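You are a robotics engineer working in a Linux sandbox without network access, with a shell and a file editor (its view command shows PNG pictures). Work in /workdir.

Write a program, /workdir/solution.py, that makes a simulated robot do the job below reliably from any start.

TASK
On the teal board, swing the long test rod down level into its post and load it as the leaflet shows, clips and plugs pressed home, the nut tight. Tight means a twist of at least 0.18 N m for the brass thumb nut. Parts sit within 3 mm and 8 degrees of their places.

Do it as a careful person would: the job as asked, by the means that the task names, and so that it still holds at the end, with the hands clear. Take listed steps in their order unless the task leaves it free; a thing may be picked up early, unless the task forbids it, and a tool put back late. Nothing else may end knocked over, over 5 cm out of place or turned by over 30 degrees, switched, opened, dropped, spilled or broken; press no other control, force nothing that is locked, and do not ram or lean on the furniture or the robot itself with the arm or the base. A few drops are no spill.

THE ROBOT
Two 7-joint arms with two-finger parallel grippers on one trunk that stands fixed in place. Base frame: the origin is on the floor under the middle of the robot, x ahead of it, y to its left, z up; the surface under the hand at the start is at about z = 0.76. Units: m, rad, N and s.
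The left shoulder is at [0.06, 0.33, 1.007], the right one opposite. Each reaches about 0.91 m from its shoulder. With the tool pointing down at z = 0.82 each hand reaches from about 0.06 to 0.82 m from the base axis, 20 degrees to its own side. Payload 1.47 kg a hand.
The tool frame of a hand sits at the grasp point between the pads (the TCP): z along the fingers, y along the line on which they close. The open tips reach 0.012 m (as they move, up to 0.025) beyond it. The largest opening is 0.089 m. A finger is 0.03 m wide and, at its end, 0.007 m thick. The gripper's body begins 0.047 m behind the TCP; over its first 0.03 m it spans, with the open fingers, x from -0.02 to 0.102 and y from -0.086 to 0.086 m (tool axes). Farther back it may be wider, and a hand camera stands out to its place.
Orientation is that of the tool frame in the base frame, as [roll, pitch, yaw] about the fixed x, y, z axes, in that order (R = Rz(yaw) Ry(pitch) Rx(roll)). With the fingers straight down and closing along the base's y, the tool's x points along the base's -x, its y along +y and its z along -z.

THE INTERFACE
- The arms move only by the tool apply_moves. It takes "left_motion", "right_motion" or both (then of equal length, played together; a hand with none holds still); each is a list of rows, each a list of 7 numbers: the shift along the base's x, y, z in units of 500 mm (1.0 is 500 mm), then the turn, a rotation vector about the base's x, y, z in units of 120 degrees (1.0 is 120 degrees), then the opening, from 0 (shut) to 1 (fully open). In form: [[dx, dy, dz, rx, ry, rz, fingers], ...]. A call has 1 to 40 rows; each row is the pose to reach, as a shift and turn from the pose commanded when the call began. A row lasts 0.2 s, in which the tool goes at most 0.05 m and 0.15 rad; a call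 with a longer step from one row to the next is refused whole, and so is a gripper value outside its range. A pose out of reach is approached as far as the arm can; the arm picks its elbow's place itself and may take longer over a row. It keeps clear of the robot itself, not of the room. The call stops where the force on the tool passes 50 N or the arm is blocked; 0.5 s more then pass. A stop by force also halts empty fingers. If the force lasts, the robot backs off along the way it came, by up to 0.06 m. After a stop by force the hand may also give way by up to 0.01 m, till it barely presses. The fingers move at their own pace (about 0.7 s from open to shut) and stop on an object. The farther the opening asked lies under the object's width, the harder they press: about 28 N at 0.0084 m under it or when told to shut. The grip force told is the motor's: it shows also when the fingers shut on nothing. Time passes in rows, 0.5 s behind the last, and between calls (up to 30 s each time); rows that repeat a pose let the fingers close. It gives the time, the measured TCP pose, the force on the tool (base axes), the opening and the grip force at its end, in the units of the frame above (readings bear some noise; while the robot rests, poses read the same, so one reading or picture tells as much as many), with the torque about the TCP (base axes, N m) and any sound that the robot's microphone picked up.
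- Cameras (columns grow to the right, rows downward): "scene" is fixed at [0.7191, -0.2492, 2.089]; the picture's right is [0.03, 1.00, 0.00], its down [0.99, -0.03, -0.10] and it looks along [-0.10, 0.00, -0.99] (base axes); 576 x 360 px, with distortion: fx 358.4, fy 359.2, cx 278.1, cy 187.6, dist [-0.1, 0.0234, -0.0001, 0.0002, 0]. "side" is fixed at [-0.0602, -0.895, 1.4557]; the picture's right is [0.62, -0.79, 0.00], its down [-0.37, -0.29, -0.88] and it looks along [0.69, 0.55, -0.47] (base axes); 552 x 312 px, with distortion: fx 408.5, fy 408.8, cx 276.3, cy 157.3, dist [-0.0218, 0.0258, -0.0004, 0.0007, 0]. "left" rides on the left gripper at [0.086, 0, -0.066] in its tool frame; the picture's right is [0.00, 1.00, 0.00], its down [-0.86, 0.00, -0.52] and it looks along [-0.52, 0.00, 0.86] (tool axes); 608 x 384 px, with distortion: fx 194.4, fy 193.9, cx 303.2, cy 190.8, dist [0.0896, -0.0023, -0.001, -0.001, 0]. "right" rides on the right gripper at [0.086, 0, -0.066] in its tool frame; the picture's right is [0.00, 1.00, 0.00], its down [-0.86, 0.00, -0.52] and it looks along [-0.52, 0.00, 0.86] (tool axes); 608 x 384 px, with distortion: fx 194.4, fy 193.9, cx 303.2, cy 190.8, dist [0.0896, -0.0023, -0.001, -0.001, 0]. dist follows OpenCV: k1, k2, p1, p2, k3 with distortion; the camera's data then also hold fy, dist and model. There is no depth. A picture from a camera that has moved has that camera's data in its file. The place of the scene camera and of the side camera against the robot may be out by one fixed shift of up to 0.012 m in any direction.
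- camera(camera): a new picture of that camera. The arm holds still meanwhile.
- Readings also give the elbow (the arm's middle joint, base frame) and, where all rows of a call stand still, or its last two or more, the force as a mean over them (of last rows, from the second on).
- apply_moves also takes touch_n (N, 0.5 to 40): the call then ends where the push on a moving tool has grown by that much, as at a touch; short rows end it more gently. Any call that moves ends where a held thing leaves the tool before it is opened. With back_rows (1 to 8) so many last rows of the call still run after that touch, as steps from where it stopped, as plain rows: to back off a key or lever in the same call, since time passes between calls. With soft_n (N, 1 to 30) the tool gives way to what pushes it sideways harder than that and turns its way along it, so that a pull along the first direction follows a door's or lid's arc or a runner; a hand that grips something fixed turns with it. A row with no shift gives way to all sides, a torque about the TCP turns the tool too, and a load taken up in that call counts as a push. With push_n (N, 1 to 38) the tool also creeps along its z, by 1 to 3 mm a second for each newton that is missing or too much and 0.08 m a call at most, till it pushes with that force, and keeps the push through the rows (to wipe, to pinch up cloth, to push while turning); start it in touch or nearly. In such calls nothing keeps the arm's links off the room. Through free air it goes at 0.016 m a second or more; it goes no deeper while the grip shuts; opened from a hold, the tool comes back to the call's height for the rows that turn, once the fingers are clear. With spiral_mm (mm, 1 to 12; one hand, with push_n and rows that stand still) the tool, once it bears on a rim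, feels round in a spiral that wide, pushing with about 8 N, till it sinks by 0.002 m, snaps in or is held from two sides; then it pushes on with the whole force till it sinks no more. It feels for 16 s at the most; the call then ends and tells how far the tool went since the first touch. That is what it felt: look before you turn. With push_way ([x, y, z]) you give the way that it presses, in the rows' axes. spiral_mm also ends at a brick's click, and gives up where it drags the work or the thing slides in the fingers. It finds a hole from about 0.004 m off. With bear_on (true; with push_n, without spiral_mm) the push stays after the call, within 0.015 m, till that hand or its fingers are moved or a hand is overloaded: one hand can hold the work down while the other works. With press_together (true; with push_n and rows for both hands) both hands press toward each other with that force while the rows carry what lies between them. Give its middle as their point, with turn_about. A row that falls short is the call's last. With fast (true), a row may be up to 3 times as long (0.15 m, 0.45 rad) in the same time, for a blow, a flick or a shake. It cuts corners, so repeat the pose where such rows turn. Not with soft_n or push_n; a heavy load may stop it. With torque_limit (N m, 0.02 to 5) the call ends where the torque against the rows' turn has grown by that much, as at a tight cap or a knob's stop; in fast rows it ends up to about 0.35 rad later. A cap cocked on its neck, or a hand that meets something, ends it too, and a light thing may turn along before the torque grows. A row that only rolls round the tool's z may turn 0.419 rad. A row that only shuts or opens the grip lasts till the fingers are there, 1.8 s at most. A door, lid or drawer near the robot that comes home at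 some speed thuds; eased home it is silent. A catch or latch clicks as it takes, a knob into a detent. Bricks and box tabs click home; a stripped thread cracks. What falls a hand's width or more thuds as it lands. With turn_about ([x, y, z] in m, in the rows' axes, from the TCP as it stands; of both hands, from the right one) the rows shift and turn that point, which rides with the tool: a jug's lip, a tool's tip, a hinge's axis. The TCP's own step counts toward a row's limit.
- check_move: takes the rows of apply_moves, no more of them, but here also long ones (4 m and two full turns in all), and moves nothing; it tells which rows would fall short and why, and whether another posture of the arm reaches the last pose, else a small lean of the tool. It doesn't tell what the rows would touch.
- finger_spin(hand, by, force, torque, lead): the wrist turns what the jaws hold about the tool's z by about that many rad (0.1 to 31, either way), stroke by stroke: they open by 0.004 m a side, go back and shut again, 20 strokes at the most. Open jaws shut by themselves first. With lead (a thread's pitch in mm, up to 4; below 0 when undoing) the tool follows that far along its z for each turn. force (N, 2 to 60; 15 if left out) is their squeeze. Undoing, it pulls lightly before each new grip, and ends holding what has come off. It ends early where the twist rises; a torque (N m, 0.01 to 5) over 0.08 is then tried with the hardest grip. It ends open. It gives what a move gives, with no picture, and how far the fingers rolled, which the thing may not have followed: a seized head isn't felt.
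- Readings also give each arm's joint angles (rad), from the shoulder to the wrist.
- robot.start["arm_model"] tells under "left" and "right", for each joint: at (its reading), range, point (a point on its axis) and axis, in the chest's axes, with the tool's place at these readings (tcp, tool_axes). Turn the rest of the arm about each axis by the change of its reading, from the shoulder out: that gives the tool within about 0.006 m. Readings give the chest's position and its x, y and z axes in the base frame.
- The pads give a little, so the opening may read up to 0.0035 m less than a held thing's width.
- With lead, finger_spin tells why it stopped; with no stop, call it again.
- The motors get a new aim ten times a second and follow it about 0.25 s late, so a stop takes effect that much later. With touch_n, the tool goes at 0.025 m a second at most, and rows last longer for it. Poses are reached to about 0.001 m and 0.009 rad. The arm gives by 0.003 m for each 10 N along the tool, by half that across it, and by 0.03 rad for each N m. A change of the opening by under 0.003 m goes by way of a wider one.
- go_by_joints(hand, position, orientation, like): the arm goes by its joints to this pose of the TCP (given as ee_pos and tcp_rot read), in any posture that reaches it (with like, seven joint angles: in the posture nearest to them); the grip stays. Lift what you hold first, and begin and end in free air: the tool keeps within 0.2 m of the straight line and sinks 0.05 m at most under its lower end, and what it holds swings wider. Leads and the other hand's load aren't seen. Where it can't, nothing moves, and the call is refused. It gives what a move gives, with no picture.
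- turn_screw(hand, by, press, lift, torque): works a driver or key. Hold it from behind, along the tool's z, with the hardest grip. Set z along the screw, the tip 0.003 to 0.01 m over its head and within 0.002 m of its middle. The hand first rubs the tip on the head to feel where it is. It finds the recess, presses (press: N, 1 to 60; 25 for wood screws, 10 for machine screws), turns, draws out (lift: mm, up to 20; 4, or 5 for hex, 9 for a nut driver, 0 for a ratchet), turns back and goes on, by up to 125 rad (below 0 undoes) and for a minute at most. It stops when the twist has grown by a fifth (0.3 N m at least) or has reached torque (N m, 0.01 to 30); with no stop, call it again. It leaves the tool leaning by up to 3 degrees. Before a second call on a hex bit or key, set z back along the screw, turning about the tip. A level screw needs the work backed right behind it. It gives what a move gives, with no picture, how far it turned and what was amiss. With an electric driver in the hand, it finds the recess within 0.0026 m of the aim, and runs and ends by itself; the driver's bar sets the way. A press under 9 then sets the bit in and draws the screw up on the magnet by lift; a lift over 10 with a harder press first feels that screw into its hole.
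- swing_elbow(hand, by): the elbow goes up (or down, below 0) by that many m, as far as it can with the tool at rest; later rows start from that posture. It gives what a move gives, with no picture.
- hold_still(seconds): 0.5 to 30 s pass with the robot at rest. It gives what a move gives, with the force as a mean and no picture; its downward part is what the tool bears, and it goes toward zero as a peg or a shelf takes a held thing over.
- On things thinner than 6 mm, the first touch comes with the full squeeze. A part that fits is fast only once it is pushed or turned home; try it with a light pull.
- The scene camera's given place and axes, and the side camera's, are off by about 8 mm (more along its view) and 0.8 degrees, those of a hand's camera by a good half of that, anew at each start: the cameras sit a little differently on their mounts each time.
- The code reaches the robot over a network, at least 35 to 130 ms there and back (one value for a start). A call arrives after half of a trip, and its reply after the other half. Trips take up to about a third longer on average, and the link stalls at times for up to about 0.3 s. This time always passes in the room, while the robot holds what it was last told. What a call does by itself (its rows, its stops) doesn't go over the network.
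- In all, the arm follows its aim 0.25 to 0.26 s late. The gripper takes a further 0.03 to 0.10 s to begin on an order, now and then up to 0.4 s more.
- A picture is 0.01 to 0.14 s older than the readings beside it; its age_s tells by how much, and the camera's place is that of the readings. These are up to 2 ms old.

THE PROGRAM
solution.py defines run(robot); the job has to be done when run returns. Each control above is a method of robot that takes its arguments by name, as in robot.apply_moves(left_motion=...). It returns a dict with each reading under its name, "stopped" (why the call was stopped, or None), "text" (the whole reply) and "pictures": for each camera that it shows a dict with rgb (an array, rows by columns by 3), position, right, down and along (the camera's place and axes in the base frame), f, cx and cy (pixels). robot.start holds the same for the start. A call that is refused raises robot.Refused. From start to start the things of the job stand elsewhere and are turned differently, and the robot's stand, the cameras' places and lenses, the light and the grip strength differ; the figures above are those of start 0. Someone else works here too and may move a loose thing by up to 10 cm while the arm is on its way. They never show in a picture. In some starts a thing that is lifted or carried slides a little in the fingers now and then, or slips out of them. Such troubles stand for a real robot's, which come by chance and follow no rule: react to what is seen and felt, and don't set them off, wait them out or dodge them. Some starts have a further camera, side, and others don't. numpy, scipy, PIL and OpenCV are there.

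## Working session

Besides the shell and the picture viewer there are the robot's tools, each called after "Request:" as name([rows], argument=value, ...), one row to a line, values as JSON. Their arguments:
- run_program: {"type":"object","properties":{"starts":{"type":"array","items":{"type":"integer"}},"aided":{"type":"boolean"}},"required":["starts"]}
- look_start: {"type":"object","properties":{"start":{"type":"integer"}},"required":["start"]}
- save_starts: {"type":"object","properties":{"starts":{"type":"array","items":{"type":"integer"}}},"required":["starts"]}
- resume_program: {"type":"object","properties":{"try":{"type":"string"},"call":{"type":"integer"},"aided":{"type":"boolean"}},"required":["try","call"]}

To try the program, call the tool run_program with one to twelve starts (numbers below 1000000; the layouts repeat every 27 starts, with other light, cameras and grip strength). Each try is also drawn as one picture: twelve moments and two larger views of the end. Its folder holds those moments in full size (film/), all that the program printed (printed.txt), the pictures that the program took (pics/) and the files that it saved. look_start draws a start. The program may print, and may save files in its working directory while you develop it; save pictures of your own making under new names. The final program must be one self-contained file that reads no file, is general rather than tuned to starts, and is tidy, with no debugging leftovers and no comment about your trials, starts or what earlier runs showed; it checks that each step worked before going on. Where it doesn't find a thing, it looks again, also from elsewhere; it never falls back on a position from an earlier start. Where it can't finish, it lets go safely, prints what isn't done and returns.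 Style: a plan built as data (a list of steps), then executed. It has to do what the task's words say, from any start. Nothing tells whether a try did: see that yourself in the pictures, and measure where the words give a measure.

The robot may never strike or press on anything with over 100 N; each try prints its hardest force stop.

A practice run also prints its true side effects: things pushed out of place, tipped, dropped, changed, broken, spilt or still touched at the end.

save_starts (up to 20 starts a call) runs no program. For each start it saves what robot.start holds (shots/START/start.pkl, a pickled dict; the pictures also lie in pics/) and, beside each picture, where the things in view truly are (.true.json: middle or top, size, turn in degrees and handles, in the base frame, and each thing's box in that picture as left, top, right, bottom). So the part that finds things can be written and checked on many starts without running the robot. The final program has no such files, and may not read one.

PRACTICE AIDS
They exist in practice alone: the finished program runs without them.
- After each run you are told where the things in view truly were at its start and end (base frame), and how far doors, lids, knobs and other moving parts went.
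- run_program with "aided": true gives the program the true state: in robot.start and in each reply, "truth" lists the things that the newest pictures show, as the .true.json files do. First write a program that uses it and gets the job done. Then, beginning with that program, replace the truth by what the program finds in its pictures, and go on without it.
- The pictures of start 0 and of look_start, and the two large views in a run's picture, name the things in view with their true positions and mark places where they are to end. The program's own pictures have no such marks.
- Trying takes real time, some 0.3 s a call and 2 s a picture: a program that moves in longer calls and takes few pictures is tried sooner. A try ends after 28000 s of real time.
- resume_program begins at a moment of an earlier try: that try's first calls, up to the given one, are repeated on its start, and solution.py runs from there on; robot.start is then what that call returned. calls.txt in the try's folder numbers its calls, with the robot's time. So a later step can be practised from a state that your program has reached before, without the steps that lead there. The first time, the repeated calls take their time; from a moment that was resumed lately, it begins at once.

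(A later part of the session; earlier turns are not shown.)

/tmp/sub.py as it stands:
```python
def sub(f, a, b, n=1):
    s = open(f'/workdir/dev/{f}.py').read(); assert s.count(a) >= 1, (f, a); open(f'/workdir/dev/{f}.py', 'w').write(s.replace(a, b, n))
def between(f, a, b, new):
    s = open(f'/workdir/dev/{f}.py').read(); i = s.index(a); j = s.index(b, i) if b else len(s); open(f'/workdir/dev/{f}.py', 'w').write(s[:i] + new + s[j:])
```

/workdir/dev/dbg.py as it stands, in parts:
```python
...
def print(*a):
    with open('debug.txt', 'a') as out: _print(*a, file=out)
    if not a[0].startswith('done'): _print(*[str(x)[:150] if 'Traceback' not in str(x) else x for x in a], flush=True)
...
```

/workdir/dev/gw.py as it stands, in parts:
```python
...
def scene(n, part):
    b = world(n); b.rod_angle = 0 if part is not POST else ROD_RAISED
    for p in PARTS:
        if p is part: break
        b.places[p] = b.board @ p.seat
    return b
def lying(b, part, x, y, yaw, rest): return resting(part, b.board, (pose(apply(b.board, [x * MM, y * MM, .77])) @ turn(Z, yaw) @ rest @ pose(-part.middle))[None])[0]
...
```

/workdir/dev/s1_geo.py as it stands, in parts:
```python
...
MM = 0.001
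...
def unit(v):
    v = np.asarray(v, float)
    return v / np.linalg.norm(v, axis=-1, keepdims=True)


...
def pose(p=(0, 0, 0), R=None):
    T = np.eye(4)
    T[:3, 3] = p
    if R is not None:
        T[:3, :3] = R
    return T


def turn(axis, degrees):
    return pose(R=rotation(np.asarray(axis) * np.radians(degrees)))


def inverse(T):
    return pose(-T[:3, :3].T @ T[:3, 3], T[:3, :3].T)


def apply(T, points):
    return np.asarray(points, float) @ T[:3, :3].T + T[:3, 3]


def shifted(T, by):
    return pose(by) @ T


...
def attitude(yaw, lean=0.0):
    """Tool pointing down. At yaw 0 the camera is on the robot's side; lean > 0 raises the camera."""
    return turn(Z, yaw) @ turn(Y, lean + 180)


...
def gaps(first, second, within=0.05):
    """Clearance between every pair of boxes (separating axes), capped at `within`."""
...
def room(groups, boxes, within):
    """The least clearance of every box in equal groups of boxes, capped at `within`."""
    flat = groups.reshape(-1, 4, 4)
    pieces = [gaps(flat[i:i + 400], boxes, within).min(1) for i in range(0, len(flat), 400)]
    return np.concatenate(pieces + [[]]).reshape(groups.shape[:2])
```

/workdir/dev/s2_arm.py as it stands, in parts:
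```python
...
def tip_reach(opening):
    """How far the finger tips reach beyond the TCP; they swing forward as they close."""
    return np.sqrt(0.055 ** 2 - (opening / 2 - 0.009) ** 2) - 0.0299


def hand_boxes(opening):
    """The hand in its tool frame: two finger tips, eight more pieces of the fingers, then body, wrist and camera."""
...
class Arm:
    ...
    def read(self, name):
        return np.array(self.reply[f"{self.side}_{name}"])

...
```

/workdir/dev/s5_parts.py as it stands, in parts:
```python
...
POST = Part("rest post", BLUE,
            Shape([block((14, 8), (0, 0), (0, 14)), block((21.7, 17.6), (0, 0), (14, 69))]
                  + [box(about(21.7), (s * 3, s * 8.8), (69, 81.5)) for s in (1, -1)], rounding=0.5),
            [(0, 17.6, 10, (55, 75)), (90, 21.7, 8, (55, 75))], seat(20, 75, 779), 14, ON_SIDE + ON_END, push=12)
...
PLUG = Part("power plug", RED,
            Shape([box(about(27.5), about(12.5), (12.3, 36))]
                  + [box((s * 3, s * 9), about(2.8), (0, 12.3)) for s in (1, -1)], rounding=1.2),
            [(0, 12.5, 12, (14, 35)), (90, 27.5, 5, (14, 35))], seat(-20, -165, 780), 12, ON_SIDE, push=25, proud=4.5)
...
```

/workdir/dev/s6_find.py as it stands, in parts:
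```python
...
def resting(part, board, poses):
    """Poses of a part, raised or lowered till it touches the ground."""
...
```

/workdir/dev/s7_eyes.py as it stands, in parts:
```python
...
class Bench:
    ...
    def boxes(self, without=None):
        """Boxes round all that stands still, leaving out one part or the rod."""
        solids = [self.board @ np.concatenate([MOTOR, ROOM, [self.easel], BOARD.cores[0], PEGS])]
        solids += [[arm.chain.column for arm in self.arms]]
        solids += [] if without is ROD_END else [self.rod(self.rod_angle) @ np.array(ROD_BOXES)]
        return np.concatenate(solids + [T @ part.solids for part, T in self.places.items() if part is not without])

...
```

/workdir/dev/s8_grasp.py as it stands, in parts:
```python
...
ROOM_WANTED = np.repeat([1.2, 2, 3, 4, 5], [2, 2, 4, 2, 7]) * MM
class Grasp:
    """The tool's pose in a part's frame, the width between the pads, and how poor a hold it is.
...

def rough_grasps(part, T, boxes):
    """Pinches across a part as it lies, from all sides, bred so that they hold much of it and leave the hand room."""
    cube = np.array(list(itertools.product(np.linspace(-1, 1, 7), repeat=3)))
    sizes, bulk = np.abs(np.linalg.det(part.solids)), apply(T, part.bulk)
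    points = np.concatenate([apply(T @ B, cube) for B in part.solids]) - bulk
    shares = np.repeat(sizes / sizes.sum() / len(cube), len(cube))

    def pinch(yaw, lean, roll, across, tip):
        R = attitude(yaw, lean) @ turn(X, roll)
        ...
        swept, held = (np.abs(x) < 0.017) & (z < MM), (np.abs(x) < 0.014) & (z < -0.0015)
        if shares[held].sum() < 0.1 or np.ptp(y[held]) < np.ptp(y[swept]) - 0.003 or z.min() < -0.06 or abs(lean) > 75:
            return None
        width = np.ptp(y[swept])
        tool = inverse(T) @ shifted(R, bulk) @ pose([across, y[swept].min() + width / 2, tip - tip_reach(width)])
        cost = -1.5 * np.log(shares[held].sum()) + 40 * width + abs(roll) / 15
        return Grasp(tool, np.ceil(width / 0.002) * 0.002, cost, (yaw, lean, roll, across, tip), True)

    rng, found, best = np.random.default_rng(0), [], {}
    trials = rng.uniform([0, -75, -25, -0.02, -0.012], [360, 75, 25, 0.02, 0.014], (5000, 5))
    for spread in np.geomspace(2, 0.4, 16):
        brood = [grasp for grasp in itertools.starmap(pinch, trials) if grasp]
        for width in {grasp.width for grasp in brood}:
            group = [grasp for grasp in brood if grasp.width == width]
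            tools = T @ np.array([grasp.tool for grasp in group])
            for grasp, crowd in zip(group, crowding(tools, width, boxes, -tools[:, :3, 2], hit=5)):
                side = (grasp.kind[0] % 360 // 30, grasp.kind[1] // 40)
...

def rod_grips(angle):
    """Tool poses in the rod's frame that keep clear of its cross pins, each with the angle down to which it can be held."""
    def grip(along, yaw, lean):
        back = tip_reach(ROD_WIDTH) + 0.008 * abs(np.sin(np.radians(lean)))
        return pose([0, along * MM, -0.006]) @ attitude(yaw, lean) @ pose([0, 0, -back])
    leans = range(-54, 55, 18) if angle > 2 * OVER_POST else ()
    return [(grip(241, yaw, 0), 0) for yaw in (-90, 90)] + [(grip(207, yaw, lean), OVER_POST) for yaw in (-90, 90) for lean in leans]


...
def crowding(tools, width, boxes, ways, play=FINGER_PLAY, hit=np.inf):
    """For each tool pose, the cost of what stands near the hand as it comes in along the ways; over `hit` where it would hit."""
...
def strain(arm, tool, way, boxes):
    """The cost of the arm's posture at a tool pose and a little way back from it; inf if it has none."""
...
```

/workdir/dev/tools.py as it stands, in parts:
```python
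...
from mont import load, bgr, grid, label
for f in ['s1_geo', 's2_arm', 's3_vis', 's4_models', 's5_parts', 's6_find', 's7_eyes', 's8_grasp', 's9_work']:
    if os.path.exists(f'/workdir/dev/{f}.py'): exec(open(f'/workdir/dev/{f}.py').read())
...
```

View /workdir/view/l3.png

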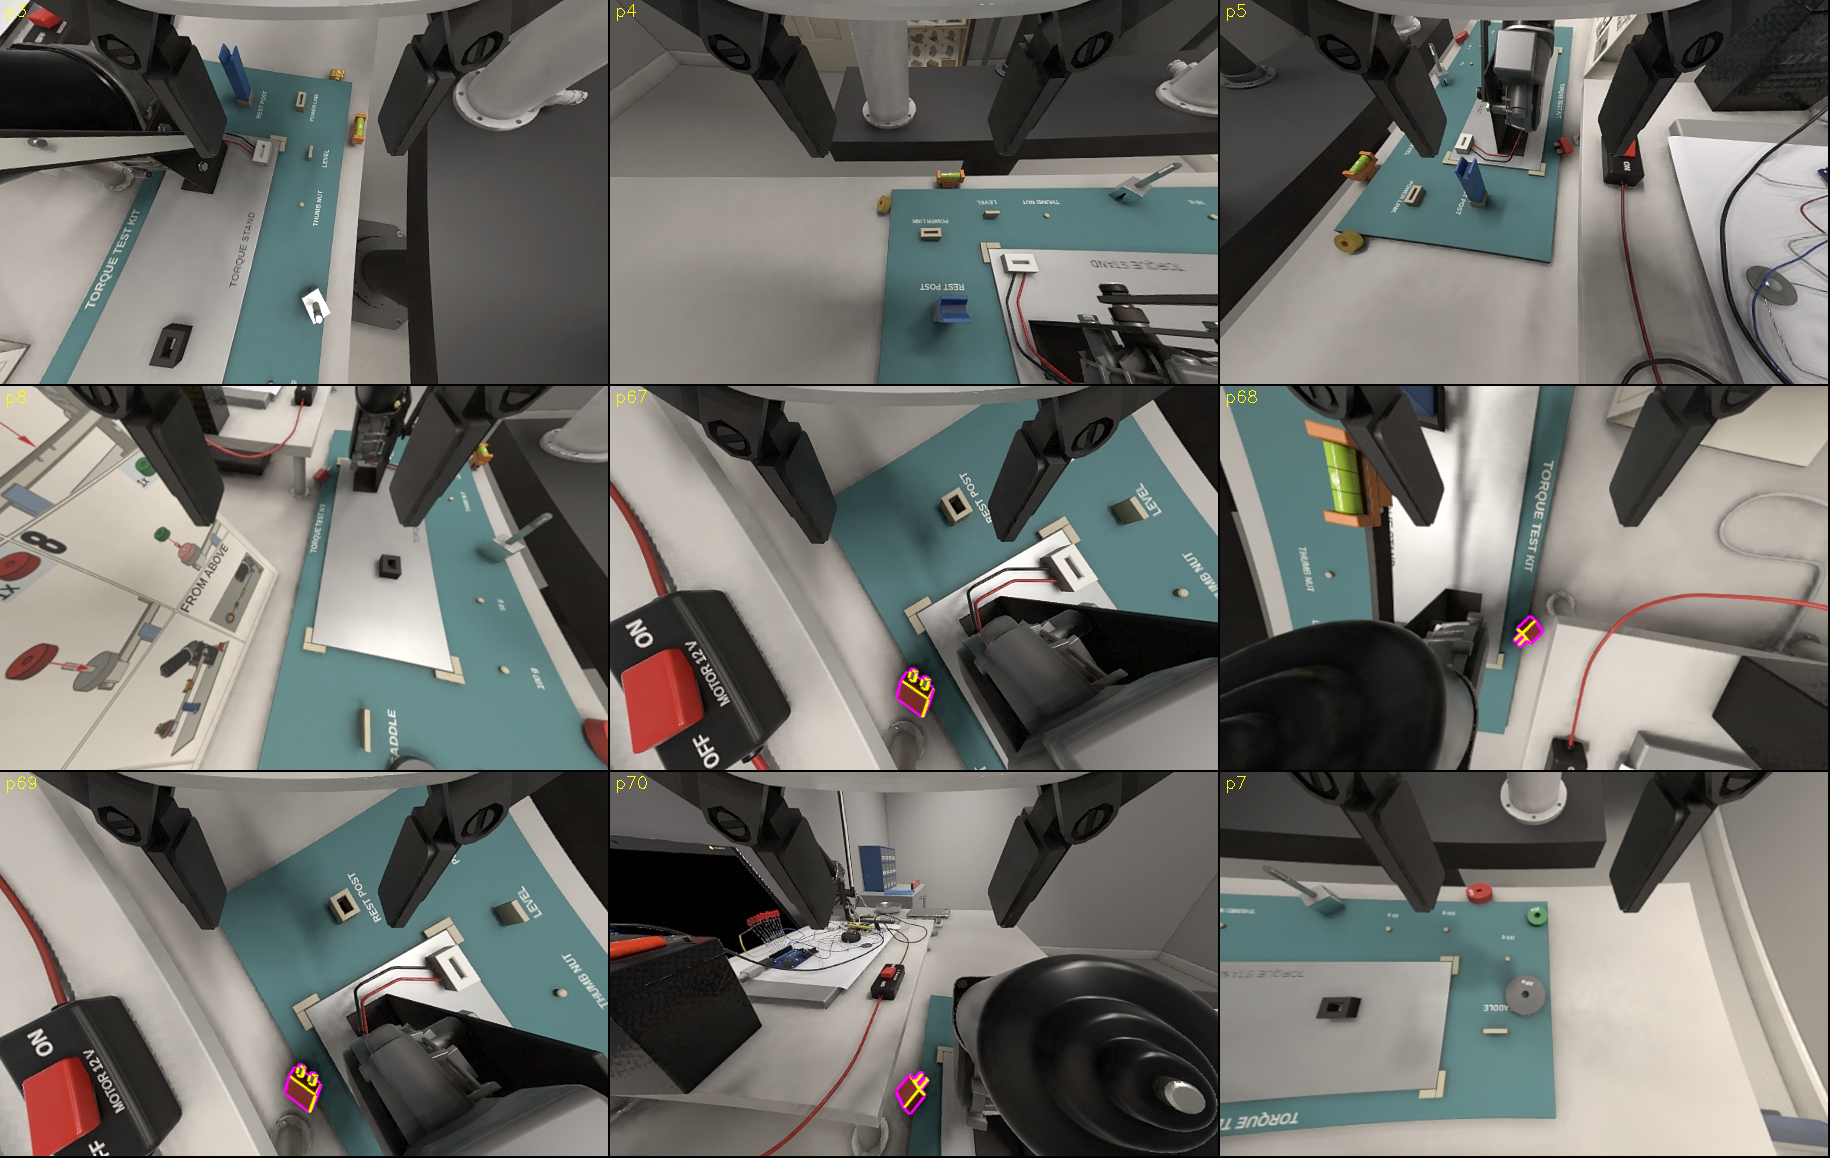

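```bash
cd /workdir; cat > dev/g21.py <<'E'
exec(open('/workdir/dev/gw.py').read())
b = scene(73, PLUG); print('layout19', apply(inverse(b.board) @ b.places[PLUG], PLUG.middle) * 1000)
n = int(sys.argv[1]); b = scene(n, PLUG); boxes = b.boxes(PLUG); P = b.places[PLUG]
for y in (-125, -110, -95, -80, -60):
    line = f'{y}:'
    T = shifted(P, Y * (y + 139) * MM); cases = [T]
    for yaw in (0, 60, 120):
        T = lying(b, PLUG, 160, y, yaw, turn(X, 90))
        T = shifted(T, X * (b.board[0, 3] + .141 - apply(T, PLUG.shape.hull)[:, 0].min())); cases += [resting(PLUG, b.board, T[None])[0]]
    for T in cases:
        G = rough_grasps(PLUG, T, boxes)
        line += ' %d' % sum(any(strain(a, T @ g.tool, -(T @ g.tool)[:3, 2], boxes) < np.inf for a in b.arms) for g in G[-60:])
    print(line, flush=True)
E
time python3 dev/g21.py 57
```

```text
layout19 [ 137.31 -190.25  779.34]
-125: 0 0 0 0
-110: 0 0 0 0
-95: 0 0 0 0
-80: 28 0 0 0
-60: 8 0 0 0
real	2m7.389s
user	2m5.748s
sys	0m0.133s
```

```bash
cd /workdir; cat > dev/g22.py <<'E'
"""longest rake strokes: g22.py N sign"""
exec(open('/workdir/dev/gw.py').read())
n, sgn = int(sys.argv[1]), int(sys.argv[2]); b = scene(n, POST); P = b.places[PLUG]; b.places.pop(POST); boxes = b.boxes(PLUG); rng = np.random.default_rng(0)
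def make(v, h):
    g = pose([0, 0, .071]) @ turn(Z, h) @ attitude(0, v[3]) @ pose([0, 0, .004 - tip_reach(.02)])
    R = attitude(v[0], v[1]) @ turn(X, v[2]) @ inverse(g); R[:3, 3] = apply(b.board, [v[4] * MM, v[5] * MM, v[6] * MM]); return R, R @ g
def ev(v, h, show=False):
    post, tool = make(v, h); w = .0176 if h == 0 else .0217
    mine = np.r_[tool @ hand_boxes(w), post @ POST.solids]; want = np.r_[ROOM_WANTED, [MM] * 4]
    D = gaps(mine, boxes, .02); s = D.min(1) - want
    if show: print(h, v.round(), post[:3, 2].round(2), tool[:3, 2].round(2), [(int(k), int(D[k].argmin()), round(float(D[k].min()) * 1000, 1)) for k in np.argsort(s)[:3]], [a.side[0] for a in b.arms if strain(a, tool, Z, boxes) < np.inf])
    return min(s.min() - .001, (60 - abs(v[3])) * MM, (782 - v[6]) * MM, (6 - abs(v[4] - 143)) * MM, (post[2, 2] - .5) * .01, (-sgn * post[1, 2] + .2) * .01)
N = 5000
V = np.c_[rng.uniform(0, 360, N), rng.uniform(-70, 70, N), rng.normal(0, 25, N), rng.uniform(-45, 45, N), rng.uniform(138, 148, N), np.full(N, -165 if sgn > 0 else -110), rng.uniform(775, 782, N)]; H = rng.choice([0, 90], N)
S = np.array([ev(v, h) for v, h in zip(V, H)])
def J(v, h):
    s = ev(v, h); return min(s, 0) * 30 + sgn * v[5] * MM
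for i in np.argsort(-S)[:8]:
    v = V[i]; s = J(v, H[i])
    for k in range(2000):
        w = v + rng.normal(size=7) * [4, 4, 4, 4, 1.5, 3, 1] * rng.choice([.3, 1]); t = J(w, H[i])
        if t > s: v, s = w, t
    print('%.1f' % (ev(v, H[i]) * 1000), end=' '); ev(v, H[i], True)
E
(python3 dev/g22.py 57 1 > /tmp/a.txt &  python3 dev/g22.py 57 -1 > /tmp/b.txt; wait); cat /tmp/a.txt; echo; cat /tmp/b.txt
```

```text
0.0 0 [ 293.   41.  -33.  -10.  140. -120.  781.] [-0.22 -0.83  0.51] [ 0.28  0.72 -0.64] [(17, 22, 2.0), (6, 11, 4.5), (8, 11, 5.9)] []
-0.0 90 [363.  20. -28.  31. 139. -77. 782.] [-0.21 -0.41  0.89] [-0.33  0.45 -0.83] [(10, 3, 6.0), (11, 16, 6.0), (7, 11, 5.8)] []
0.1 90 [ 146.   -3.   47.   12.  142. -128.  782.] [-0.2  -0.73  0.65] [ 0.37  0.63 -0.68] [(15, 11, 6.1), (10, 3, 6.3), (7, 3, 6.0)] ['r']
0.3 0 [ 148.   -1.   49.   11.  147. -128.  782.] [-0.22 -0.74  0.64] [ 0.39  0.65 -0.65] [(15, 16, 6.3), (10, 3, 6.4), (1, 11, 3.0)] ['r']
0.0 90 [ 253.   79.  -10.   19.  145. -131.  780.] [-0.4  -0.77  0.5 ] [ 0.44  0.88 -0.19] [(8, 11, 5.2), (1, 6, 2.5), (3, 6, 4.1)] []
0.1 0 [ 200.   74.   43.   19.  148. -123.  781.] [-0.33 -0.8   0.51] [ 0.44  0.88 -0.2 ] [(3, 6, 3.1), (10, 11, 6.5), (14, 29, 6.9)] ['r']
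0.2 0 [ 333.   19.  -57.    3.  140. -107.  782.] [-0.28 -0.8   0.53] [ 0.23  0.83 -0.51] [(10, 4, 6.2), (3, 6, 3.3), (14, 11, 6.3)] ['r']
0.1 90 [ 163.   29.   67.   24.  146. -122.  782.] [-0.07 -0.86  0.51] [ 0.44  0.83 -0.34] [(15, 16, 6.9), (1, 11, 3.1), (9, 4, 6.1)] ['r']

0.0 90 [ 176.   52.  -66.   19.  146. -171.  778.] [-0.04  0.86  0.5 ] [ 0.26 -0.93 -0.26] [(3, 12, 3.2), (8, 5, 5.5), (15, 19, 6.6)] ['l']
0.1 90 [  31.   72.   61.   28.  142. -154.  780.] [-0.18  0.8   0.57] [ 0.06 -0.99 -0.15] [(14, 22, 6.1), (15, 3, 6.4), (2, 8, 3.9)] []
0.0 0 [ 338.  -39.   47.    2.  147. -159.  778.] [-0.16  0.85  0.5 ] [ 0.13 -0.84 -0.53] [(17, 22, 2.1), (18, 22, 2.4), (4, 11, 4.6)] []
0.1 0 [ 258.  -55.  -18.   -5.  139. -149.  781.] [-0.14  0.78  0.61] [ 0.13 -0.83 -0.54] [(14, 3, 6.1), (15, 23, 6.4), (17, 22, 2.5)] []
0.2 90 [ 291.  -56.    3.    1.  146. -142.  782.] [-0.25  0.8   0.55] [ 0.25 -0.79 -0.56] [(2, 11, 3.3), (15, 23, 6.4), (14, 3, 6.9)] []
0.1 90 [ 315.  -48.   29.    5.  138. -156.  780.] [-0.17  0.84  0.51] [ 0.13 -0.8  -0.58] [(11, 3, 6.1), (15, 23, 6.2), (4, 11, 4.2)] []
0.0 90 [   2.  -29.   65.  -19.  140. -168.  781.] [0.06 0.86 0.5 ] [ 0.23 -0.9  -0.37] [(17, 22, 2.1), (9, 5, 5.2), (3, 11, 3.7)] ['l']
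0.1 0 [ 141.   73.  -38.   18.  138. -162.  781.] [-0.11  0.86  0.51] [ 0.19 -0.96 -0.22] [(14, 23, 6.1), (5, 11, 4.6), (17, 22, 2.8)] ['l']
```

```bash
cd /workdir; cat > dev/g23.py <<'E'
"""best pinch spare on any bit of the plug"""
exec(open('/workdir/dev/gw.py').read())
b = scene(57, PLUG); T = b.places[PLUG]; boxes = b.boxes(PLUG); part = PLUG; rng = np.random.default_rng(int(sys.argv[1]))
cube = np.array(list(itertools.product(np.linspace(-1, 1, 7), repeat=3)))
sizes, bulk = np.abs(np.linalg.det(part.solids)), apply(T, part.bulk)
points = np.concatenate([apply(T @ B, cube) for B in part.solids]) - bulk
def ev(v, show=False):
    yaw, lean, roll, across, tip = v
    R = attitude(yaw, lean) @ turn(X, roll)
    x, y, z = (points @ R[:3, :3] - [across * MM, 0, tip * MM]).T
    swept, held = (np.abs(x) < 0.017) & (z < MM), (np.abs(x) < 0.014) & (z < -0.003)
    if held.sum() < 8 or np.ptp(y[held]) < np.ptp(y[swept]) - 0.005: return -1
    w = np.ptp(y[swept]); tool = shifted(R, bulk) @ pose([across * MM, y[swept].min() + w / 2, tip * MM - tip_reach(w)])
    D = np.minimum(gaps(tool @ hand_boxes(w), boxes, .02), gaps(tool @ hand_boxes(w + .008), boxes, .02)); s = D.min(1) - ROOM_WANTED
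    if show: print(v.round(), 'w %.1f' % (w * 1000), 'n', held[:343].sum(), held[343:].sum(), tool[:3, 2].round(2), [(int(k), int(D[k].argmin()), round(float(D[k].min()) * 1000, 1)) for k in np.argsort(s)[:4]], [a.side[0] for a in b.arms if strain(a, tool, -tool[:3, 2], boxes) < np.inf])
    return s.min()
V = rng.uniform([0, -88, -70, -35, -28], [360, 88, 70, 35, 5], (20000, 5)); S = np.array([ev(v) for v in V])
for i in np.argsort(-S)[:10]:
    v, s = V[i], S[i]
    for k in range(1500):
        w = v + rng.normal(size=5) * [4, 4, 4, 1.5, 1.5] * rng.choice([.3, 1]); t = ev(w)
        if t > s: v, s = w, t
    print('%.1f' % (s * 1000), end=' '); ev(v, True)
for k in (0,1,2,3,4,5,6,7,8,9,10,11,12,13): print(k, (inverse(b.board) @ boxes[k])[:3, 3].round(3), np.abs(boxes[k][:3, :3]).sum(1).round(3))
E
(python3 dev/g23.py 1 > /tmp/a.txt &  python3 dev/g23.py 2 > /tmp/b.txt; wait); cat /tmp/a.txt; echo; head -10 /tmp/b.txt
```

```text
-8.2 [  5. -12.  52.  -7.   0.] w 29.8 n 114 3 [ 0.19 -0.77 -0.61] [(10, 11, -3.2), (2, 22, -6.1), (8, 22, -3.2), (6, 22, -3.9)] []
-6.1 [141. -28.  57. -18. -19.] w 4.9 n 0 11 [ 0.33  0.81 -0.48] [(14, 4, -1.1), (8, 23, -2.0), (10, 11, -0.4), (7, 5, 1.9)] ['r']
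-9.8 [362.   5.  45.  14.  -9.] w 26.4 n 14 0 [-0.04 -0.7  -0.71] [(14, 17, -4.8), (10, 11, -4.8), (0, 22, -8.4), (11, 3, -3.7)] []
-7.2 [112.  63. -11.  -0.  -6.] w 28.1 n 65 0 [ 0.15 -0.88 -0.44] [(10, 11, -2.2), (14, 23, -2.0), (0, 22, -5.7), (2, 23, -4.4)] []
-6.7 [135.  55. -33.  -7.  -7.] w 28.0 n 55 0 [ 0.1  -0.87 -0.48] [(1, 9, -5.5), (10, 5, -1.7), (0, 22, -5.4), (5, 12, -3.5)] []
-6.8 [127.  60. -26.  -3.  -6.] w 28.3 n 65 0 [ 0.12 -0.88 -0.46] [(5, 12, -3.8), (0, 22, -5.5), (10, 5, -1.6), (14, 23, -1.5)] []
-11.6 [207.  58.  39.  -7. -10.] w 29.5 n 17 555 [ 0.31  0.85 -0.42] [(10, 4, -6.6), (9, 0, -7.6), (14, 22, -6.5), (11, 11, -6.5)] ['r']
-10.8 [46. 72. 40. 15. -5.] w 21.0 n 26 0 [-0.04 -0.97 -0.24] [(10, 11, -5.8), (14, 22, -5.5), (11, 23, -4.7), (7, 12, -4.8)] []
-5.3 [152. -24.  59. -30. -16.] w 4.8 n 0 18 [ 0.22  0.85 -0.47] [(10, 4, -0.3), (8, 22, -1.2), (7, 5, -2.1), (5, 6, -1.7)] ['r']
-11.3 [122.  61. -22.  -4.   2.] w 37.7 n 153 92 [ 0.11 -0.88 -0.46] [(10, 5, -6.3), (5, 12, -8.3), (14, 23, -5.7), (0, 22, -9.2)] []
0 [ 0.05 -0.13  0.84] [0.02 0.04 0.07]
1 [ 0.02 -0.14  0.86] [0.01 0.01 0.01]
2 [ 0.03 -0.18  0.78] [0.04 0.02 0.  ]
3 [ 0.07 -0.1   0.92] [0.03 0.08 0.07]
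4 [ 0.07 -0.18  0.87] [0.02 0.02 0.02]
5 [ 0.07 -0.14  0.86] [0.03 0.04 0.02]
6 [ 0.07 -0.14  0.86] [0.03 0.04 0.04]
7 [ 0.07 -0.14  0.86] [0.03 0.02 0.04]
8 [ 0.07 -0.14  0.86] [0.03 0.04 0.04]
9 [ 0.26 -0.32  0.71] [0.44 0.88 0.05]
10 [0.55 0.86 0.83] [0.35 0.34 0.17]
11 [ 0.38 -0.34  0.85] [0.22 0.28 0.01]
12 [ 0.18 -0.1   0.8 ] [0.01 0.01 0.04]
13 [ 0.18 -0.1   0.76] [0.02 0.02 0.  ]

-10.2 [207.  61.  40.  -3. -18.] w 19.7 n 0 144 [ 0.31  0.87 -0.37] [(10, 4, -5.2), (11, 11, -4.8), (14, 22, -4.6), (0, 22, -7.6)] ['r']
-11.8 [359.   4.  37.  17.  -3.] w 34.9 n 51 11 [-0.07 -0.6  -0.8 ] [(15, 5, -6.8), (11, 3, -6.6), (14, 17, -6.6), (0, 22, -9.7)] []
-10.0 [132. -28.  54.   2. -22.] w 3.9 n 0 13 [ 0.42  0.75 -0.51] [(8, 22, -6.0), (14, 4, -4.8), (10, 22, -4.5), (0, 22, -6.0)] ['r']
-8.2 [329.  36. -63.  24. -17.] w 3.6 n 0 8 [ 0.24  0.9  -0.37] [(9, 22, -4.2), (15, 3, -3.1), (10, 22, -2.7), (11, 11, -2.5)] ['r']
-8.2 [222.  64.  25.  -2. -18.] w 19.1 n 0 147 [ 0.32  0.86 -0.39] [(10, 11, -3.2), (14, 22, -3.0), (9, 0, -3.8), (11, 11, -2.8)] ['r']
-7.6 [99. 67. -1.  2. -5.] w 29.4 n 82 0 [ 0.11 -0.91 -0.4 ] [(5, 12, -4.6), (14, 23, -2.6), (0, 22, -6.3), (10, 11, -2.1)] []
-12.5 [201.  66.  44.  11. -13.] w 28.1 n 3 379 [ 0.37  0.89 -0.29] [(11, 11, -7.5), (14, 22, -7.5), (10, 4, -7.3), (9, 6, -8.0)] ['r']
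-15.5 [354.   3. -61.  33.  -8.] w 6.2 n 0 10 [ 0.06  0.87 -0.49] [(9, 22, -11.5), (10, 4, -10.1), (14, 11, -9.9), (1, 23, -5.3)] ['r']
-8.3 [  5. -12.  53.  -7.   1.] w 29.6 n 118 3 [ 0.19 -0.78 -0.6 ] [(2, 22, -6.3), (10, 11, -3.2), (6, 22, -5.0), (8, 22, -3.6)] []
-8.2 [365. -12.  52.  -8.   0.] w 28.0 n 107 0 [ 0.2  -0.77 -0.6 ] [(10, 11, -3.2), (2, 22, -5.8), (8, 22, -3.7), (6, 22, -4.1)] []
```

```bash
cd /workdir; cp dev/s8_grasp.py dev/old_s8_024.txt; cp dev/s9_work.py dev/old_s9_024.txt; cat dev/sub.py; cat > /tmp/e.py <<'E'
exec(open('/workdir/dev/sub.py').read())
sub('s8_grasp', '''def rough_grasps(part, T, boxes):''', '''def breed(rate, low, high, steps):
    """A search by selection among trials that begin with a yaw and a lean: the best (cost, trial) for each direction.

    rate(trials) gives (cost, trial) for those that are of any use.
    """
    rng, best = np.random.default_rng(0), {}
    trials = rng.uniform(low, high, (5000, len(low)))
    for spread in np.geomspace(2, 0.4, 16):
        for cost, trial in rate(trials):
            side = (trial[0] % 360 // 30, trial[1] // 40)
            best[side] = min(best.get(side, (np.inf,)), (cost, tuple(trial)))
        parents = np.repeat([trial for _, trial in sorted(best.values())[:24]], 50, axis=0).reshape(-1, len(low))
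        trials = parents + spread * rng.normal(0, steps, parents.shape)
    return sorted(best.values())


def rough_grasps(part, T, boxes):''')
s = open('/workdir/dev/s8_grasp.py').read()
a = s.index("    rng, found, best = np.random.default_rng(0), [], {}"); b = s.index("def rod_grips(angle):")
s = s[:a] + '''    def rate(trials):
        brood = [grasp for grasp in itertools.starmap(pinch, trials) if grasp]
        for width in {grasp.width for grasp in brood}:
            group = [grasp for grasp in brood if grasp.width == width]
            tools = T @ np.array([grasp.tool for grasp in group])
            for grasp, crowd in zip(group, crowding(tools, width, boxes, -tools[:, :3, 2], hit=5)):
                found.extend([grasp] if crowd < 5 else [])
                yield grasp.cost + crowd, grasp.kind

    found = []
    breed(rate, [0, -75, -25, -0.02, -0.012], [360, 75, 25, 0.02, 0.014], [5, 5, 5, 0.002, 0.002])
    return found


def rake_strokes(part, T, way, boxes):
    """Strokes in which the post's foot pushes a part along a way, as (cost, grasp, tool poses from free air on); the longest first."""
    bulk, width, stations = apply(T, part.bulk), POST.holds[0][1] * MM, np.arange(0, 0.17, 0.015)
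    low, high = [0, -80, -70, -35, -0.004, 0.015, -0.008], [360, 80, 70, 35, 0.004, 0.05, 0.003]
    wanted = np.r_[ROOM_WANTED, np.full(len(POST.solids), 1.5 * MM)] + MM

    def stroke(yaw, lean, roll, tip, aside, behind, height):
        grasp = pose(0.069 * Z) @ attitude(0, tip) @ pose((0.003 - tip_reach(width)) * Z)
        post = attitude(yaw, lean) @ turn(X, roll) @ inverse(grasp)
        post[:3, 3] = bulk + aside * np.cross(way, Z) - behind * way + height * Z
        shifts = [back * post[:3, 2] for back in (0.07, 0.04, 0.015)] + [s * way for s in stations]
        return Grasp(grasp, width, 0, None), np.array([shifted(post @ grasp, shift) for shift in shifts])

    def rate(trials):
        trials[:, 3:] = np.clip(trials[:, 3:], low[3:], high[3:])
        holds, tools = zip(*itertools.starmap(stroke, trials))
        mine = np.array([np.r_[hand_boxes(width), inverse(grasp.tool) @ POST.solids] for grasp in holds])
        tools, live, passed = np.array(tools), np.arange(len(trials)), np.zeros(len(trials))
        short = np.maximum(0, 0.55 - (tools[:, 0, 2, 3] - tools[:, 3, 2, 3]) / 0.07) / 10
        for i in [3, 2, 1, 0] + list(range(4, tools.shape[1])):
            solids = np.r_[boxes, T @ part.solids] if i <= 3 else boxes
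            spare = (room(tools[live, i, None] @ mine[live], solids, 0.01) - wanted).min(1) - short[live]
            passed[live] += np.where(spare > 0, 1, 1 / (1 - np.minimum(spare, 0) / 0.01) - 1e-3)
            live = live[spare > 0]
        return zip(trials[:, 5] - 0.015 * (passed - 4), trials)

    for cost, trial in breed(rate, low, high, [5, 5, 5, 5, 0.001, 0.002, 0.001]):
        grasp, tools = stroke(*trial)
        if cost < -0.01:
            yield cost, grasp, tools[:4 + int((trial[5] - cost) / 0.015)]


''' + s[b:]
open('/workdir/dev/s8_grasp.py', 'w').write(s)
E
python3 /tmp/e.py; cat > dev/g24.py <<'E'
exec(open('/workdir/dev/gw.py').read())
b = scene(57, POST); P = b.places[PLUG]; b.places.pop(POST); boxes = b.boxes(PLUG)
def table(y, yaw):
    T = lying(b, PLUG, 160, y, yaw, turn(X, 90))
    T = shifted(T, X * (b.board[0, 3] + .142 - apply(T, PLUG.shape.hull)[:, 0].min())); return resting(PLUG, b.board, T[None])[0]
cases = {'0': (P, -Y), '1': (P, Y), '2': (shifted(P, -.05 * Y), -Y), '3': (table(-180, 0), -Y), '4': (table(-150, 60), -Y), '5': (table(-220, 120), -Y)}
for k in sys.argv[1]:
    T, way = cases[k]; t0 = time.time(); S = list(rake_strokes(PLUG, T, way, boxes)); print('case', k, (apply(inverse(b.board) @ T, PLUG.bulk) * 1000).round(), '%.0fs' % (time.time() - t0), len(S))
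    for cost, g, tools in S[:10]:
        post = tools[3] @ inverse(g.tool)
        print('  %.0f' % (-cost * 1000), len(tools), (apply(inverse(b.board), post[:3, 3]) * 1000).round(), post[:3, 2].round(2), tools[3][:3, 2].round(2), [a.side[0] for a in b.arms if all(strain(a, t, -t[:3, 2], boxes) < np.inf for t in tools[[0, 3, -1]])], flush=True)
E
(python3 dev/g24.py 024 > /tmp/a.txt &  python3 dev/g24.py 135 > /tmp/b.txt; wait); cat /tmp/a.txt /tmp/b.txt
```

```text
def sub(f, a, b, n=1):
    s = open(f'/workdir/dev/{f}.py').read(); assert s.count(a) >= 1, (f, a); open(f'/workdir/dev/{f}.py', 'w').write(s.replace(a, b, n))
def between(f, a, b, new):
    s = open(f'/workdir/dev/{f}.py').read(); i = s.index(a); j = s.index(b, i) if b else len(s); open(f'/workdir/dev/{f}.py', 'w').write(s[:i] + new + s[j:])
case 0 [ 146. -136.  776.] 17s 18
  39 9 [147. -89. 779.] [-0.38  0.75  0.55] [-0.01 -0.9  -0.44] ['l']
  34 7 [ 143. -114.  779.] [-0.28  0.78  0.56] [ 0.12 -0.87 -0.48] ['l']
  34 9 [148. -88. 779.] [-0.11  0.83  0.54] [ 0.32 -0.91 -0.26] ['l']
  34 9 [149. -88. 778.] [-0.07  0.84  0.55] [ 0.36 -0.9  -0.24] ['l']
  32 7 [ 148. -112.  779.] [-0.29  0.79  0.54] [ 0.23 -0.84 -0.49] []
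  30 7 [ 146. -111.  779.] [-0.28  0.79  0.55] [ 0.22 -0.85 -0.49] ['l']
  27 8 [150. -91. 777.] [-0.19  0.82  0.55] [ 0.29 -0.9  -0.33] ['l']
  24 8 [147. -90. 779.] [-0.07  0.83  0.55] [ 0.24 -0.87 -0.42] ['l']
  21 7 [ 147. -104.  778.] [-0.22  0.77  0.6 ] [ 0.1  -0.98 -0.16] []
  21 8 [148. -86. 778.] [-0.09  0.83  0.55] [ 0.33 -0.86 -0.39] ['l']
case 2 [ 146. -186.  776.] 16s 0
case 4 [ 167. -153.  766.] 20s 0
case 1 [ 146. -136.  776.] 16s 12
  26 7 [ 145. -162.  778.] [-0.36 -0.75  0.55] [ 0.25  0.82 -0.52] ['r']
  26 7 [ 145. -163.  779.] [-0.36 -0.75  0.55] [ 0.26  0.83 -0.49] []
  24 8 [ 150. -181.  776.] [-0.16 -0.81  0.57] [ 0.27  0.79 -0.56] ['r']
  22 8 [ 146. -181.  779.] [-0.35 -0.75  0.56] [ 0.34  0.76 -0.55] ['r']
  17 7 [ 148. -171.  778.] [-0.31 -0.77  0.56] [ 0.33  0.74 -0.59] []
  16 7 [ 148. -172.  779.] [-0.44 -0.71  0.55] [ 0.39  0.79 -0.47] ['r']
  16 7 [ 146. -171.  779.] [-0.16 -0.82  0.54] [ 0.44  0.71 -0.56] ['r']
  16 7 [ 145. -173.  778.] [-0.3  -0.75  0.59] [ 0.32  0.7  -0.64] ['r']
  15 7 [ 147. -172.  779.] [-0.3  -0.77  0.56] [ 0.33  0.71 -0.62] []
  15 7 [ 148. -173.  779.] [-0.41 -0.72  0.56] [ 0.39  0.77 -0.51] ['r']
case 3 [ 156. -186.  766.] 18s 0
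case 5 [ 167. -217.  766.] 17s 0
```

```bash
cd /workdir; cat > dev/g21.py <<'E'
exec(open('/workdir/dev/gw.py').read())
b = scene(57, PLUG); boxes = b.boxes(PLUG); P = b.places[PLUG]; print((inverse(b.board) @ P)[:3, :3].round(2), b.board[:2, 3])
for y in map(int, sys.argv[1:]):
    line = f'{y}: same'
    cases = [shifted(P, Y * (y + 139) * MM), 'board']
    for yaw in (0, 60, 120, 210, 300):
        T = lying(b, PLUG, 128, y, yaw, turn(X, 90)); cases += [shifted(T, Z * (.772 - apply(T, PLUG.shape.hull)[:, 2].min()))]
    cases += ['table']
    for yaw in (0, 60, 120):
        T = lying(b, PLUG, 160, y, yaw, turn(X, 90))
        T = shifted(T, X * (b.board[0, 3] + .141 - apply(T, PLUG.shape.hull)[:, 0].min())); cases += [resting(PLUG, b.board, T[None])[0]]
    for T in cases:
        if isinstance(T, str): line += ' ' + T; continue
        G = rough_grasps(PLUG, T, boxes); G = G[::max(1, len(G) // 80)]
        line += ' %d/%d' % (sum(any(strain(a, T @ g.tool, -(T @ g.tool)[:3, 2], boxes) < np.inf for a in b.arms) for g in G), len(G))
    print(line, flush=True)
E
(python3 dev/g21.py -175 -195 -225 > /tmp/a.txt &  python3 dev/g21.py -185 -210 -245 > /tmp/b.txt; wait); cat /tmp/a.txt /tmp/b.txt
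```

```text
[[-0.49  0.62  0.61]
 [ 0.75 -0.05  0.66]
 [ 0.44  0.78 -0.44]] [0.44 0.02]
-175: same 0/0 board 0/0 0/0 0/0 0/0 0/0 table 0/0 0/0 0/0
-195: same 39/39 board 5/5 8/8 5/5 0/0 19/19 table 0/0 0/0 0/0
-225: same 71/82 board 73/82 82/91 91/94 89/98 64/81 table 0/0 0/1 1/2
[[-0.49  0.62  0.61]
 [ 0.75 -0.05  0.66]
 [ 0.44  0.78 -0.44]] [0.44 0.02]
-185: same 0/0 board 0/0 0/0 0/0 0/0 0/0 table 0/0 0/0 0/0
-210: same 90/90 board 98/98 67/67 63/63 41/41 78/78 table 0/0 0/0 0/0
-245: same 40/81 board 37/84 47/86 36/84 30/83 45/82 table 33/33 47/48 32/37
```

```bash
cd /workdir; cat > /tmp/e.py <<'E'
exec(open('/workdir/dev/sub.py').read())
between('s8_grasp', 'def rake_strokes(', 'def rod_grips(', '''def rake_strokes(point, way, boxes):
    """Strokes in which the post's foot goes through a point, as (cost, grasp, tool poses from free air on); the longest first."""
    width, wanted = POST.holds[0][1] * MM, np.r_[ROOM_WANTED, np.full(len(POST.solids), 2 * MM)]
    low, high = [0, -85, -80, -45, -0.003, -0.006, 0.01], [360, 85, 80, 45, 0.003, 0.003, 0.15]

    def stroke(yaw, lean, roll, crook, aside, height, beyond):
        grasp = pose(0.072 * Z) @ attitude(0, crook) @ pose((0.003 - tip_reach(width)) * Z)
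        post = attitude(yaw, lean) @ turn(X, roll) @ inverse(grasp)
        post[:3, 3] = point + aside * np.cross(way, Z) + height * Z
        shifts = np.r_[[0.03 * Z - 0.12 * way], np.outer(np.linspace(-0.08, beyond, 6), way)]
        return Grasp(grasp, width, 0, None), np.array([shifted(post @ grasp, shift) for shift in shifts])

    def rate(trials):
        trials[:, 3:] = np.clip(trials[:, 3:], low[3:], high[3:])
        holds, tools = map(np.array, zip(*itertools.starmap(stroke, trials)))
        mine = np.array([np.r_[hand_boxes(width), inverse(grasp.tool) @ POST.solids] for grasp in holds])
        lack = np.zeros(len(trials))
        for i in reversed(range(tools.shape[1])):
            live = lack < 0.002
            lack[live] = np.maximum(lack[live], (wanted - room(tools[live, i, None] @ mine[live], boxes, 0.01)).max(1))
        return zip(10 * lack + 0.02 * (lack > 0) - trials[:, 6], trials)

    for cost, trial in breed(rate, low, high, [4, 4, 4, 4, 0.001, 0.001, 0.003]):
        if cost == -trial[6]:
            yield (cost, *stroke(*trial))


''')
E
python3 /tmp/e.py; cat > dev/g24.py <<'E'
exec(open('/workdir/dev/gw.py').read())
b = scene(57, POST); P = b.places[PLUG]; b.places.pop(POST); boxes = b.boxes(PLUG); bulk = apply(P, PLUG.bulk)
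cases = {'0': (bulk, -Y), '1': (bulk + .006 * X - .003 * Z, -Y), '2': (bulk + .003 * X, unit([-.15, -1, 0])), '3': (bulk + [.012, -.03, -.01], -Y)}
for k in sys.argv[1]:
    p, way = cases[k]; t0 = time.time(); S = list(rake_strokes(p, way, boxes)); print('case', k, (apply(inverse(b.board), p) * 1000).round(), '%.0fs' % (time.time() - t0), len(S))
    for cost, g, tools in S[:8]:
        post = tools[-1] @ inverse(g.tool)
        print('  %.0f' % (-cost * 1000), len(tools), (apply(inverse(b.board), post[:3, 3]) * 1000).round(), post[:3, 2].round(2), tools[3][:3, 2].round(2), [a.side[0] for a in b.arms if all(strain(a, t, -t[:3, 2], boxes) < np.inf for t in tools[[0, 3, -1]])], flush=True)
E
(python3 dev/g24.py 02 > /tmp/a.txt &  python3 dev/g24.py 13 > /tmp/b.txt; wait); cat /tmp/a.txt /tmp/b.txt
```

```text
case 0 [ 146. -136.  776.] 18s 0
case 2 [ 149. -136.  776.] 17s 0
case 1 [ 152. -136.  773.] 13s 0
case 3 [ 158. -166.  766.] 14s 0
```

```bash
cd /workdir; cat > dev/g25.py <<'E'
exec(open('/workdir/dev/gw.py').read())
b = scene(57, POST); P = b.places[PLUG]; b.places.pop(POST); boxes = b.boxes(PLUG); bulk = apply(P, PLUG.bulk)
old = breed
def breed(*a):
    r = old(*a)
    for c, t in r[:8]: print('%.1f' % (c * 1000), np.round(t[:4]), np.round(np.array(t[4:]) * 1000, 1))
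    globals()['R'] = r
    return r
print(list(rake_strokes(bulk, -Y, boxes)))
for c, t in R[:4]:
    yaw, lean, roll, crook, aside, height, beyond = t; width = .0176; way = -Y
    grasp = pose(0.072 * Z) @ attitude(0, crook) @ pose((0.003 - tip_reach(width)) * Z)
    post = attitude(yaw, lean) @ turn(X, roll) @ inverse(grasp); post[:3, 3] = bulk + aside * np.cross(way, Z) + height * Z
    for s in np.r_[[0.03 * Z - 0.12 * way], np.outer(np.linspace(-0.08, beyond, 6), way)]:
        p = shifted(post, s); D = gaps(np.r_[p @ grasp @ hand_boxes(width), p @ POST.solids], boxes, .02); sp = D.min(1) - np.r_[ROOM_WANTED, [.002] * 4]
        print('   ', s.round(3), [(int(k), int(D[k].argmin()), round(float(sp[k]) * 1000, 1)) for k in np.argsort(sp)[:3]])
for k in range(14, 26): print(k, (inverse(b.board) @ boxes[k])[:3, 3].round(3), np.abs(boxes[k][:3, :3]).sum(1).round(3))
E
python3 dev/g25.py
```

```text
-110.0 [240.  43. -39.  -7.] [ -0.1   1.9 150. ]
-110.0 [ 69. -67.  20. -45.] [ -3.  -6. 150.]
-110.0 [242.  46. -27. -12.] [ -0.4   1.7 150. ]
-110.0 [179.  44.  12. -15.] [ -0.2   0.9 150. ]
-110.0 [119.  -1.  49.  18.] [  1.1  -1.6 150. ]
-110.0 [120.  12.  53.  43.] [  0.3  -1.8 150. ]
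-110.0 [ 45. -48.  -2.  24.] [ -0.3   2.1 150. ]
-110.0 [ 35. -26. -12.  27.] [ -1.1   0.4 150. ]
[]
    [0.   0.12 0.03] [(10, 3, -24.9), (8, 3, -23.7), (11, 44, -18.3)]
    [0.   0.08 0.  ] [(8, 0, -45.8), (10, 0, -42.2), (6, 5, -32.2)]
    [0.   0.03 0.  ] [(10, 0, -42.5), (6, 5, -38.7), (8, 0, -38.0)]
    [-0.   -0.01 -0.  ] [(5, 0, -34.3), (3, 0, -27.1), (10, 1, -26.5)]
    [-0.   -0.06 -0.  ] [(15, 3, -14.5), (17, 22, -2.0), (18, 35, -1.8)]
    [-0.  -0.1 -0. ] [(17, 22, -2.0), (18, 22, -1.6), (15, 3, 12.1)]
    [-0.   -0.15 -0.  ] [(17, 22, -2.0), (18, 22, -1.6), (12, 0, 15.0)]
    [0.   0.12 0.03] [(11, 3, -67.9), (10, 3, -50.7), (15, 0, -50.1)]
    [0.   0.08 0.  ] [(10, 7, -61.8), (11, 0, -60.5), (14, 3, -44.8)]
    [0.   0.03 0.  ] [(10, 0, -52.2), (8, 0, -47.9), (6, 6, -40.5)]
    [-0.   -0.01 -0.  ] [(6, 4, -25.5), (8, 5, -24.3), (4, 4, -19.5)]
    [-0.   -0.06 -0.  ] [(15, 22, -9.1), (17, 22, -2.1), (18, 22, 3.2)]
    [-0.  -0.1 -0. ] [(17, 22, -2.0), (15, 22, 2.0), (18, 22, 3.2)]
    [-0.   -0.15 -0.  ] [(17, 22, -2.0), (15, 9, 2.9), (18, 22, 3.2)]
    [0.   0.12 0.03] [(10, 3, -49.6), (8, 3, -40.9), (11, 44, -31.5)]
    [0.   0.08 0.  ] [(10, 0, -64.7), (15, 3, -40.9), (6, 8, -39.1)]
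    [0.   0.03 0.  ] [(10, 0, -44.8), (15, 3, -40.3), (5, 7, -35.7)]
    [-0.   -0.01 -0.  ] [(7, 5, -16.7), (15, 3, -14.4), (10, 5, -14.3)]
    [-0.   -0.06 -0.  ] [(17, 22, -2.0), (18, 22, -1.8), (15, 0, 12.5)]
    [-0.  -0.1 -0. ] [(17, 22, -2.0), (18, 22, -1.8), (12, 0, 15.0)]
    [-0.   -0.15 -0.  ] [(17, 22, -2.0), (18, 22, -1.8), (12, 0, 15.0)]
    [0.   0.12 0.03] [(11, 44, -32.6), (10, 3, -28.8), (15, 3, -27.7)]
    [0.   0.08 0.  ] [(15, 3, -48.4), (10, 0, -43.8), (8, 0, -39.1)]
    [0.   0.03 0.  ] [(10, 0, -42.3), (6, 0, -38.4), (7, 5, -30.4)]
    [-0.   -0.01 -0.  ] [(7, 0, -38.4), (5, 6, -36.4), (10, 0, -36.3)]
    [-0.   -0.06 -0.  ] [(9, 5, -19.2), (10, 8, -13.6), (5, 4, -6.4)]
    [-0.  -0.1 -0. ] [(17, 22, -2.0), (18, 22, -0.8), (9, 4, 8.2)]
    [-0.   -0.15 -0.  ] [(17, 22, -2.0), (18, 22, -0.8), (12, 0, 15.0)]
14 [ 0.4  -0.34  0.8 ] [0.2  0.28 0.04]
15 [ 0.38 -0.52  0.83] [0.22 0.1  0.07]
16 [ 0.19 -0.23  0.87] [0.02 0.04 0.01]
17 [ 0.19 -0.24  0.86] [0.01 0.18 0.01]
18 [ 0.41 -0.34  0.89] [0.19 0.28 0.03]
19 [ 0.25 -0.04  0.87] [0.06 0.03 0.02]
20 [ 0.34 -0.07  0.92] [0.07 0.09 0.06]
21 [0.31 0.3  0.87] [0.14 0.22 0.16]
22 [0.   0.   0.77] [0.14 0.33 0.01]
23 [0.04 0.   0.78] [0.07 0.2  0.  ]
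24 [0.02 0.07 0.79] [0.01 0.01 0.01]
25 [-0.02 -0.17  0.79] [0.01 0.02 0.01]
```

```bash
cd /workdir; cat > /tmp/e.py <<'E'
exec(open('/workdir/dev/sub.py').read())
between('s8_grasp', '        lack = np.zeros(len(trials))', '    for cost, trial in breed(rate', '''        spare = room((tools[:, :, None] @ mine[:, None]).reshape(-1, len(wanted), 4, 4), boxes, 0.006) - wanted
        lack = np.maximum(0, -spare.reshape(len(trials), -1).min(1))
        return zip(10 * lack + 0.01 * (lack > 0) - trials[:, 6], trials)

''')
sub('s8_grasp', '0.003, 0.003, 0.15]', '0.003, 0.003, 0.09]')
E
python3 /tmp/e.py; (python3 dev/g24.py 02 > /tmp/a.txt &  python3 dev/g24.py 13 > /tmp/b.txt; wait); cat /tmp/a.txt /tmp/b.txt
```

```text
case 0 [ 146. -136.  776.] 22s 17
  54 7 [ 143. -189.  779.] [-0.17  0.89  0.42] [ 0.07 -0.9  -0.42] ['l']
  52 7 [ 143. -188.  779.] [-0.19  0.89  0.43] [ 0.06 -0.9  -0.43] ['l']
  49 7 [ 144. -184.  779.] [-0.21  0.87  0.44] [ 0.02 -0.89 -0.46] ['l']
  48 7 [ 148. -184.  779.] [-0.15  0.92  0.36] [ 0.16 -0.93 -0.32] ['l']
  44 7 [ 146. -180.  777.] [-0.28  0.84  0.46] [ 0.27 -0.86 -0.44] []
  40 7 [ 148. -175.  779.] [-0.28  0.85  0.45] [ 0.25 -0.86 -0.44] ['l']
  40 7 [ 148. -175.  778.] [-0.09  0.88  0.46] [ 0.23 -0.93 -0.28] ['l']
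  38 7 [ 147. -173.  779.] [-0.28  0.86  0.43] [-0.02 -0.9  -0.44] ['l']
case 2 [ 149. -136.  776.] 23s 21
  56 7 [ 138. -190.  779.] [-0.08  0.9   0.43] [ 0.04 -0.9  -0.43] ['l']
  55 7 [ 138. -190.  779.] [-0.09  0.9   0.43] [ 0.07 -0.9  -0.44] ['l']
  53 7 [ 138. -188.  779.] [-0.17  0.89  0.43] [-0.   -0.9  -0.43] ['l']
  51 7 [ 139. -186.  779.] [-0.19  0.87  0.45] [-0.01 -0.89 -0.45] ['l']
  39 7 [ 145. -175.  779.] [-0.27  0.86  0.43] [ 0.31 -0.83 -0.46] []
  38 7 [ 142. -173.  779.] [-0.21  0.87  0.44] [ 0.31 -0.83 -0.47] []
  37 7 [ 146. -173.  779.] [-0.14  0.91  0.38] [ 0.15 -0.92 -0.36] ['l']
  37 7 [ 146. -173.  779.] [-0.17  0.89  0.42] [ 0.16 -0.89 -0.43] ['l']
case 1 [ 152. -136.  773.] 22s 14
  46 7 [ 149. -181.  776.] [-0.21  0.86  0.46] [ 0.1  -0.88 -0.46] ['l']
  44 7 [ 150. -179.  776.] [-0.2   0.86  0.47] [ 0.13 -0.87 -0.47] ['l']
  37 7 [ 150. -173.  776.] [-0.37  0.78  0.5 ] [ 0.2  -0.88 -0.43] ['l']
  37 7 [ 151. -172.  776.] [-0.32  0.83  0.46] [ 0.35 -0.81 -0.48] []
  34 7 [ 151. -170.  776.] [-0.26  0.86  0.43] [ 0.28 -0.85 -0.45] ['l']
  33 7 [ 154. -168.  776.] [-0.21  0.88  0.43] [ 0.2  -0.86 -0.46] ['l']
  31 7 [ 153. -167.  774.] [-0.22  0.87  0.44] [ 0.33 -0.89 -0.31] ['l']
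  30 7 [ 154. -166.  774.] [-0.16  0.87  0.47] [ 0.34 -0.9  -0.29] ['l']
case 3 [ 158. -166.  766.] 25s 0
```

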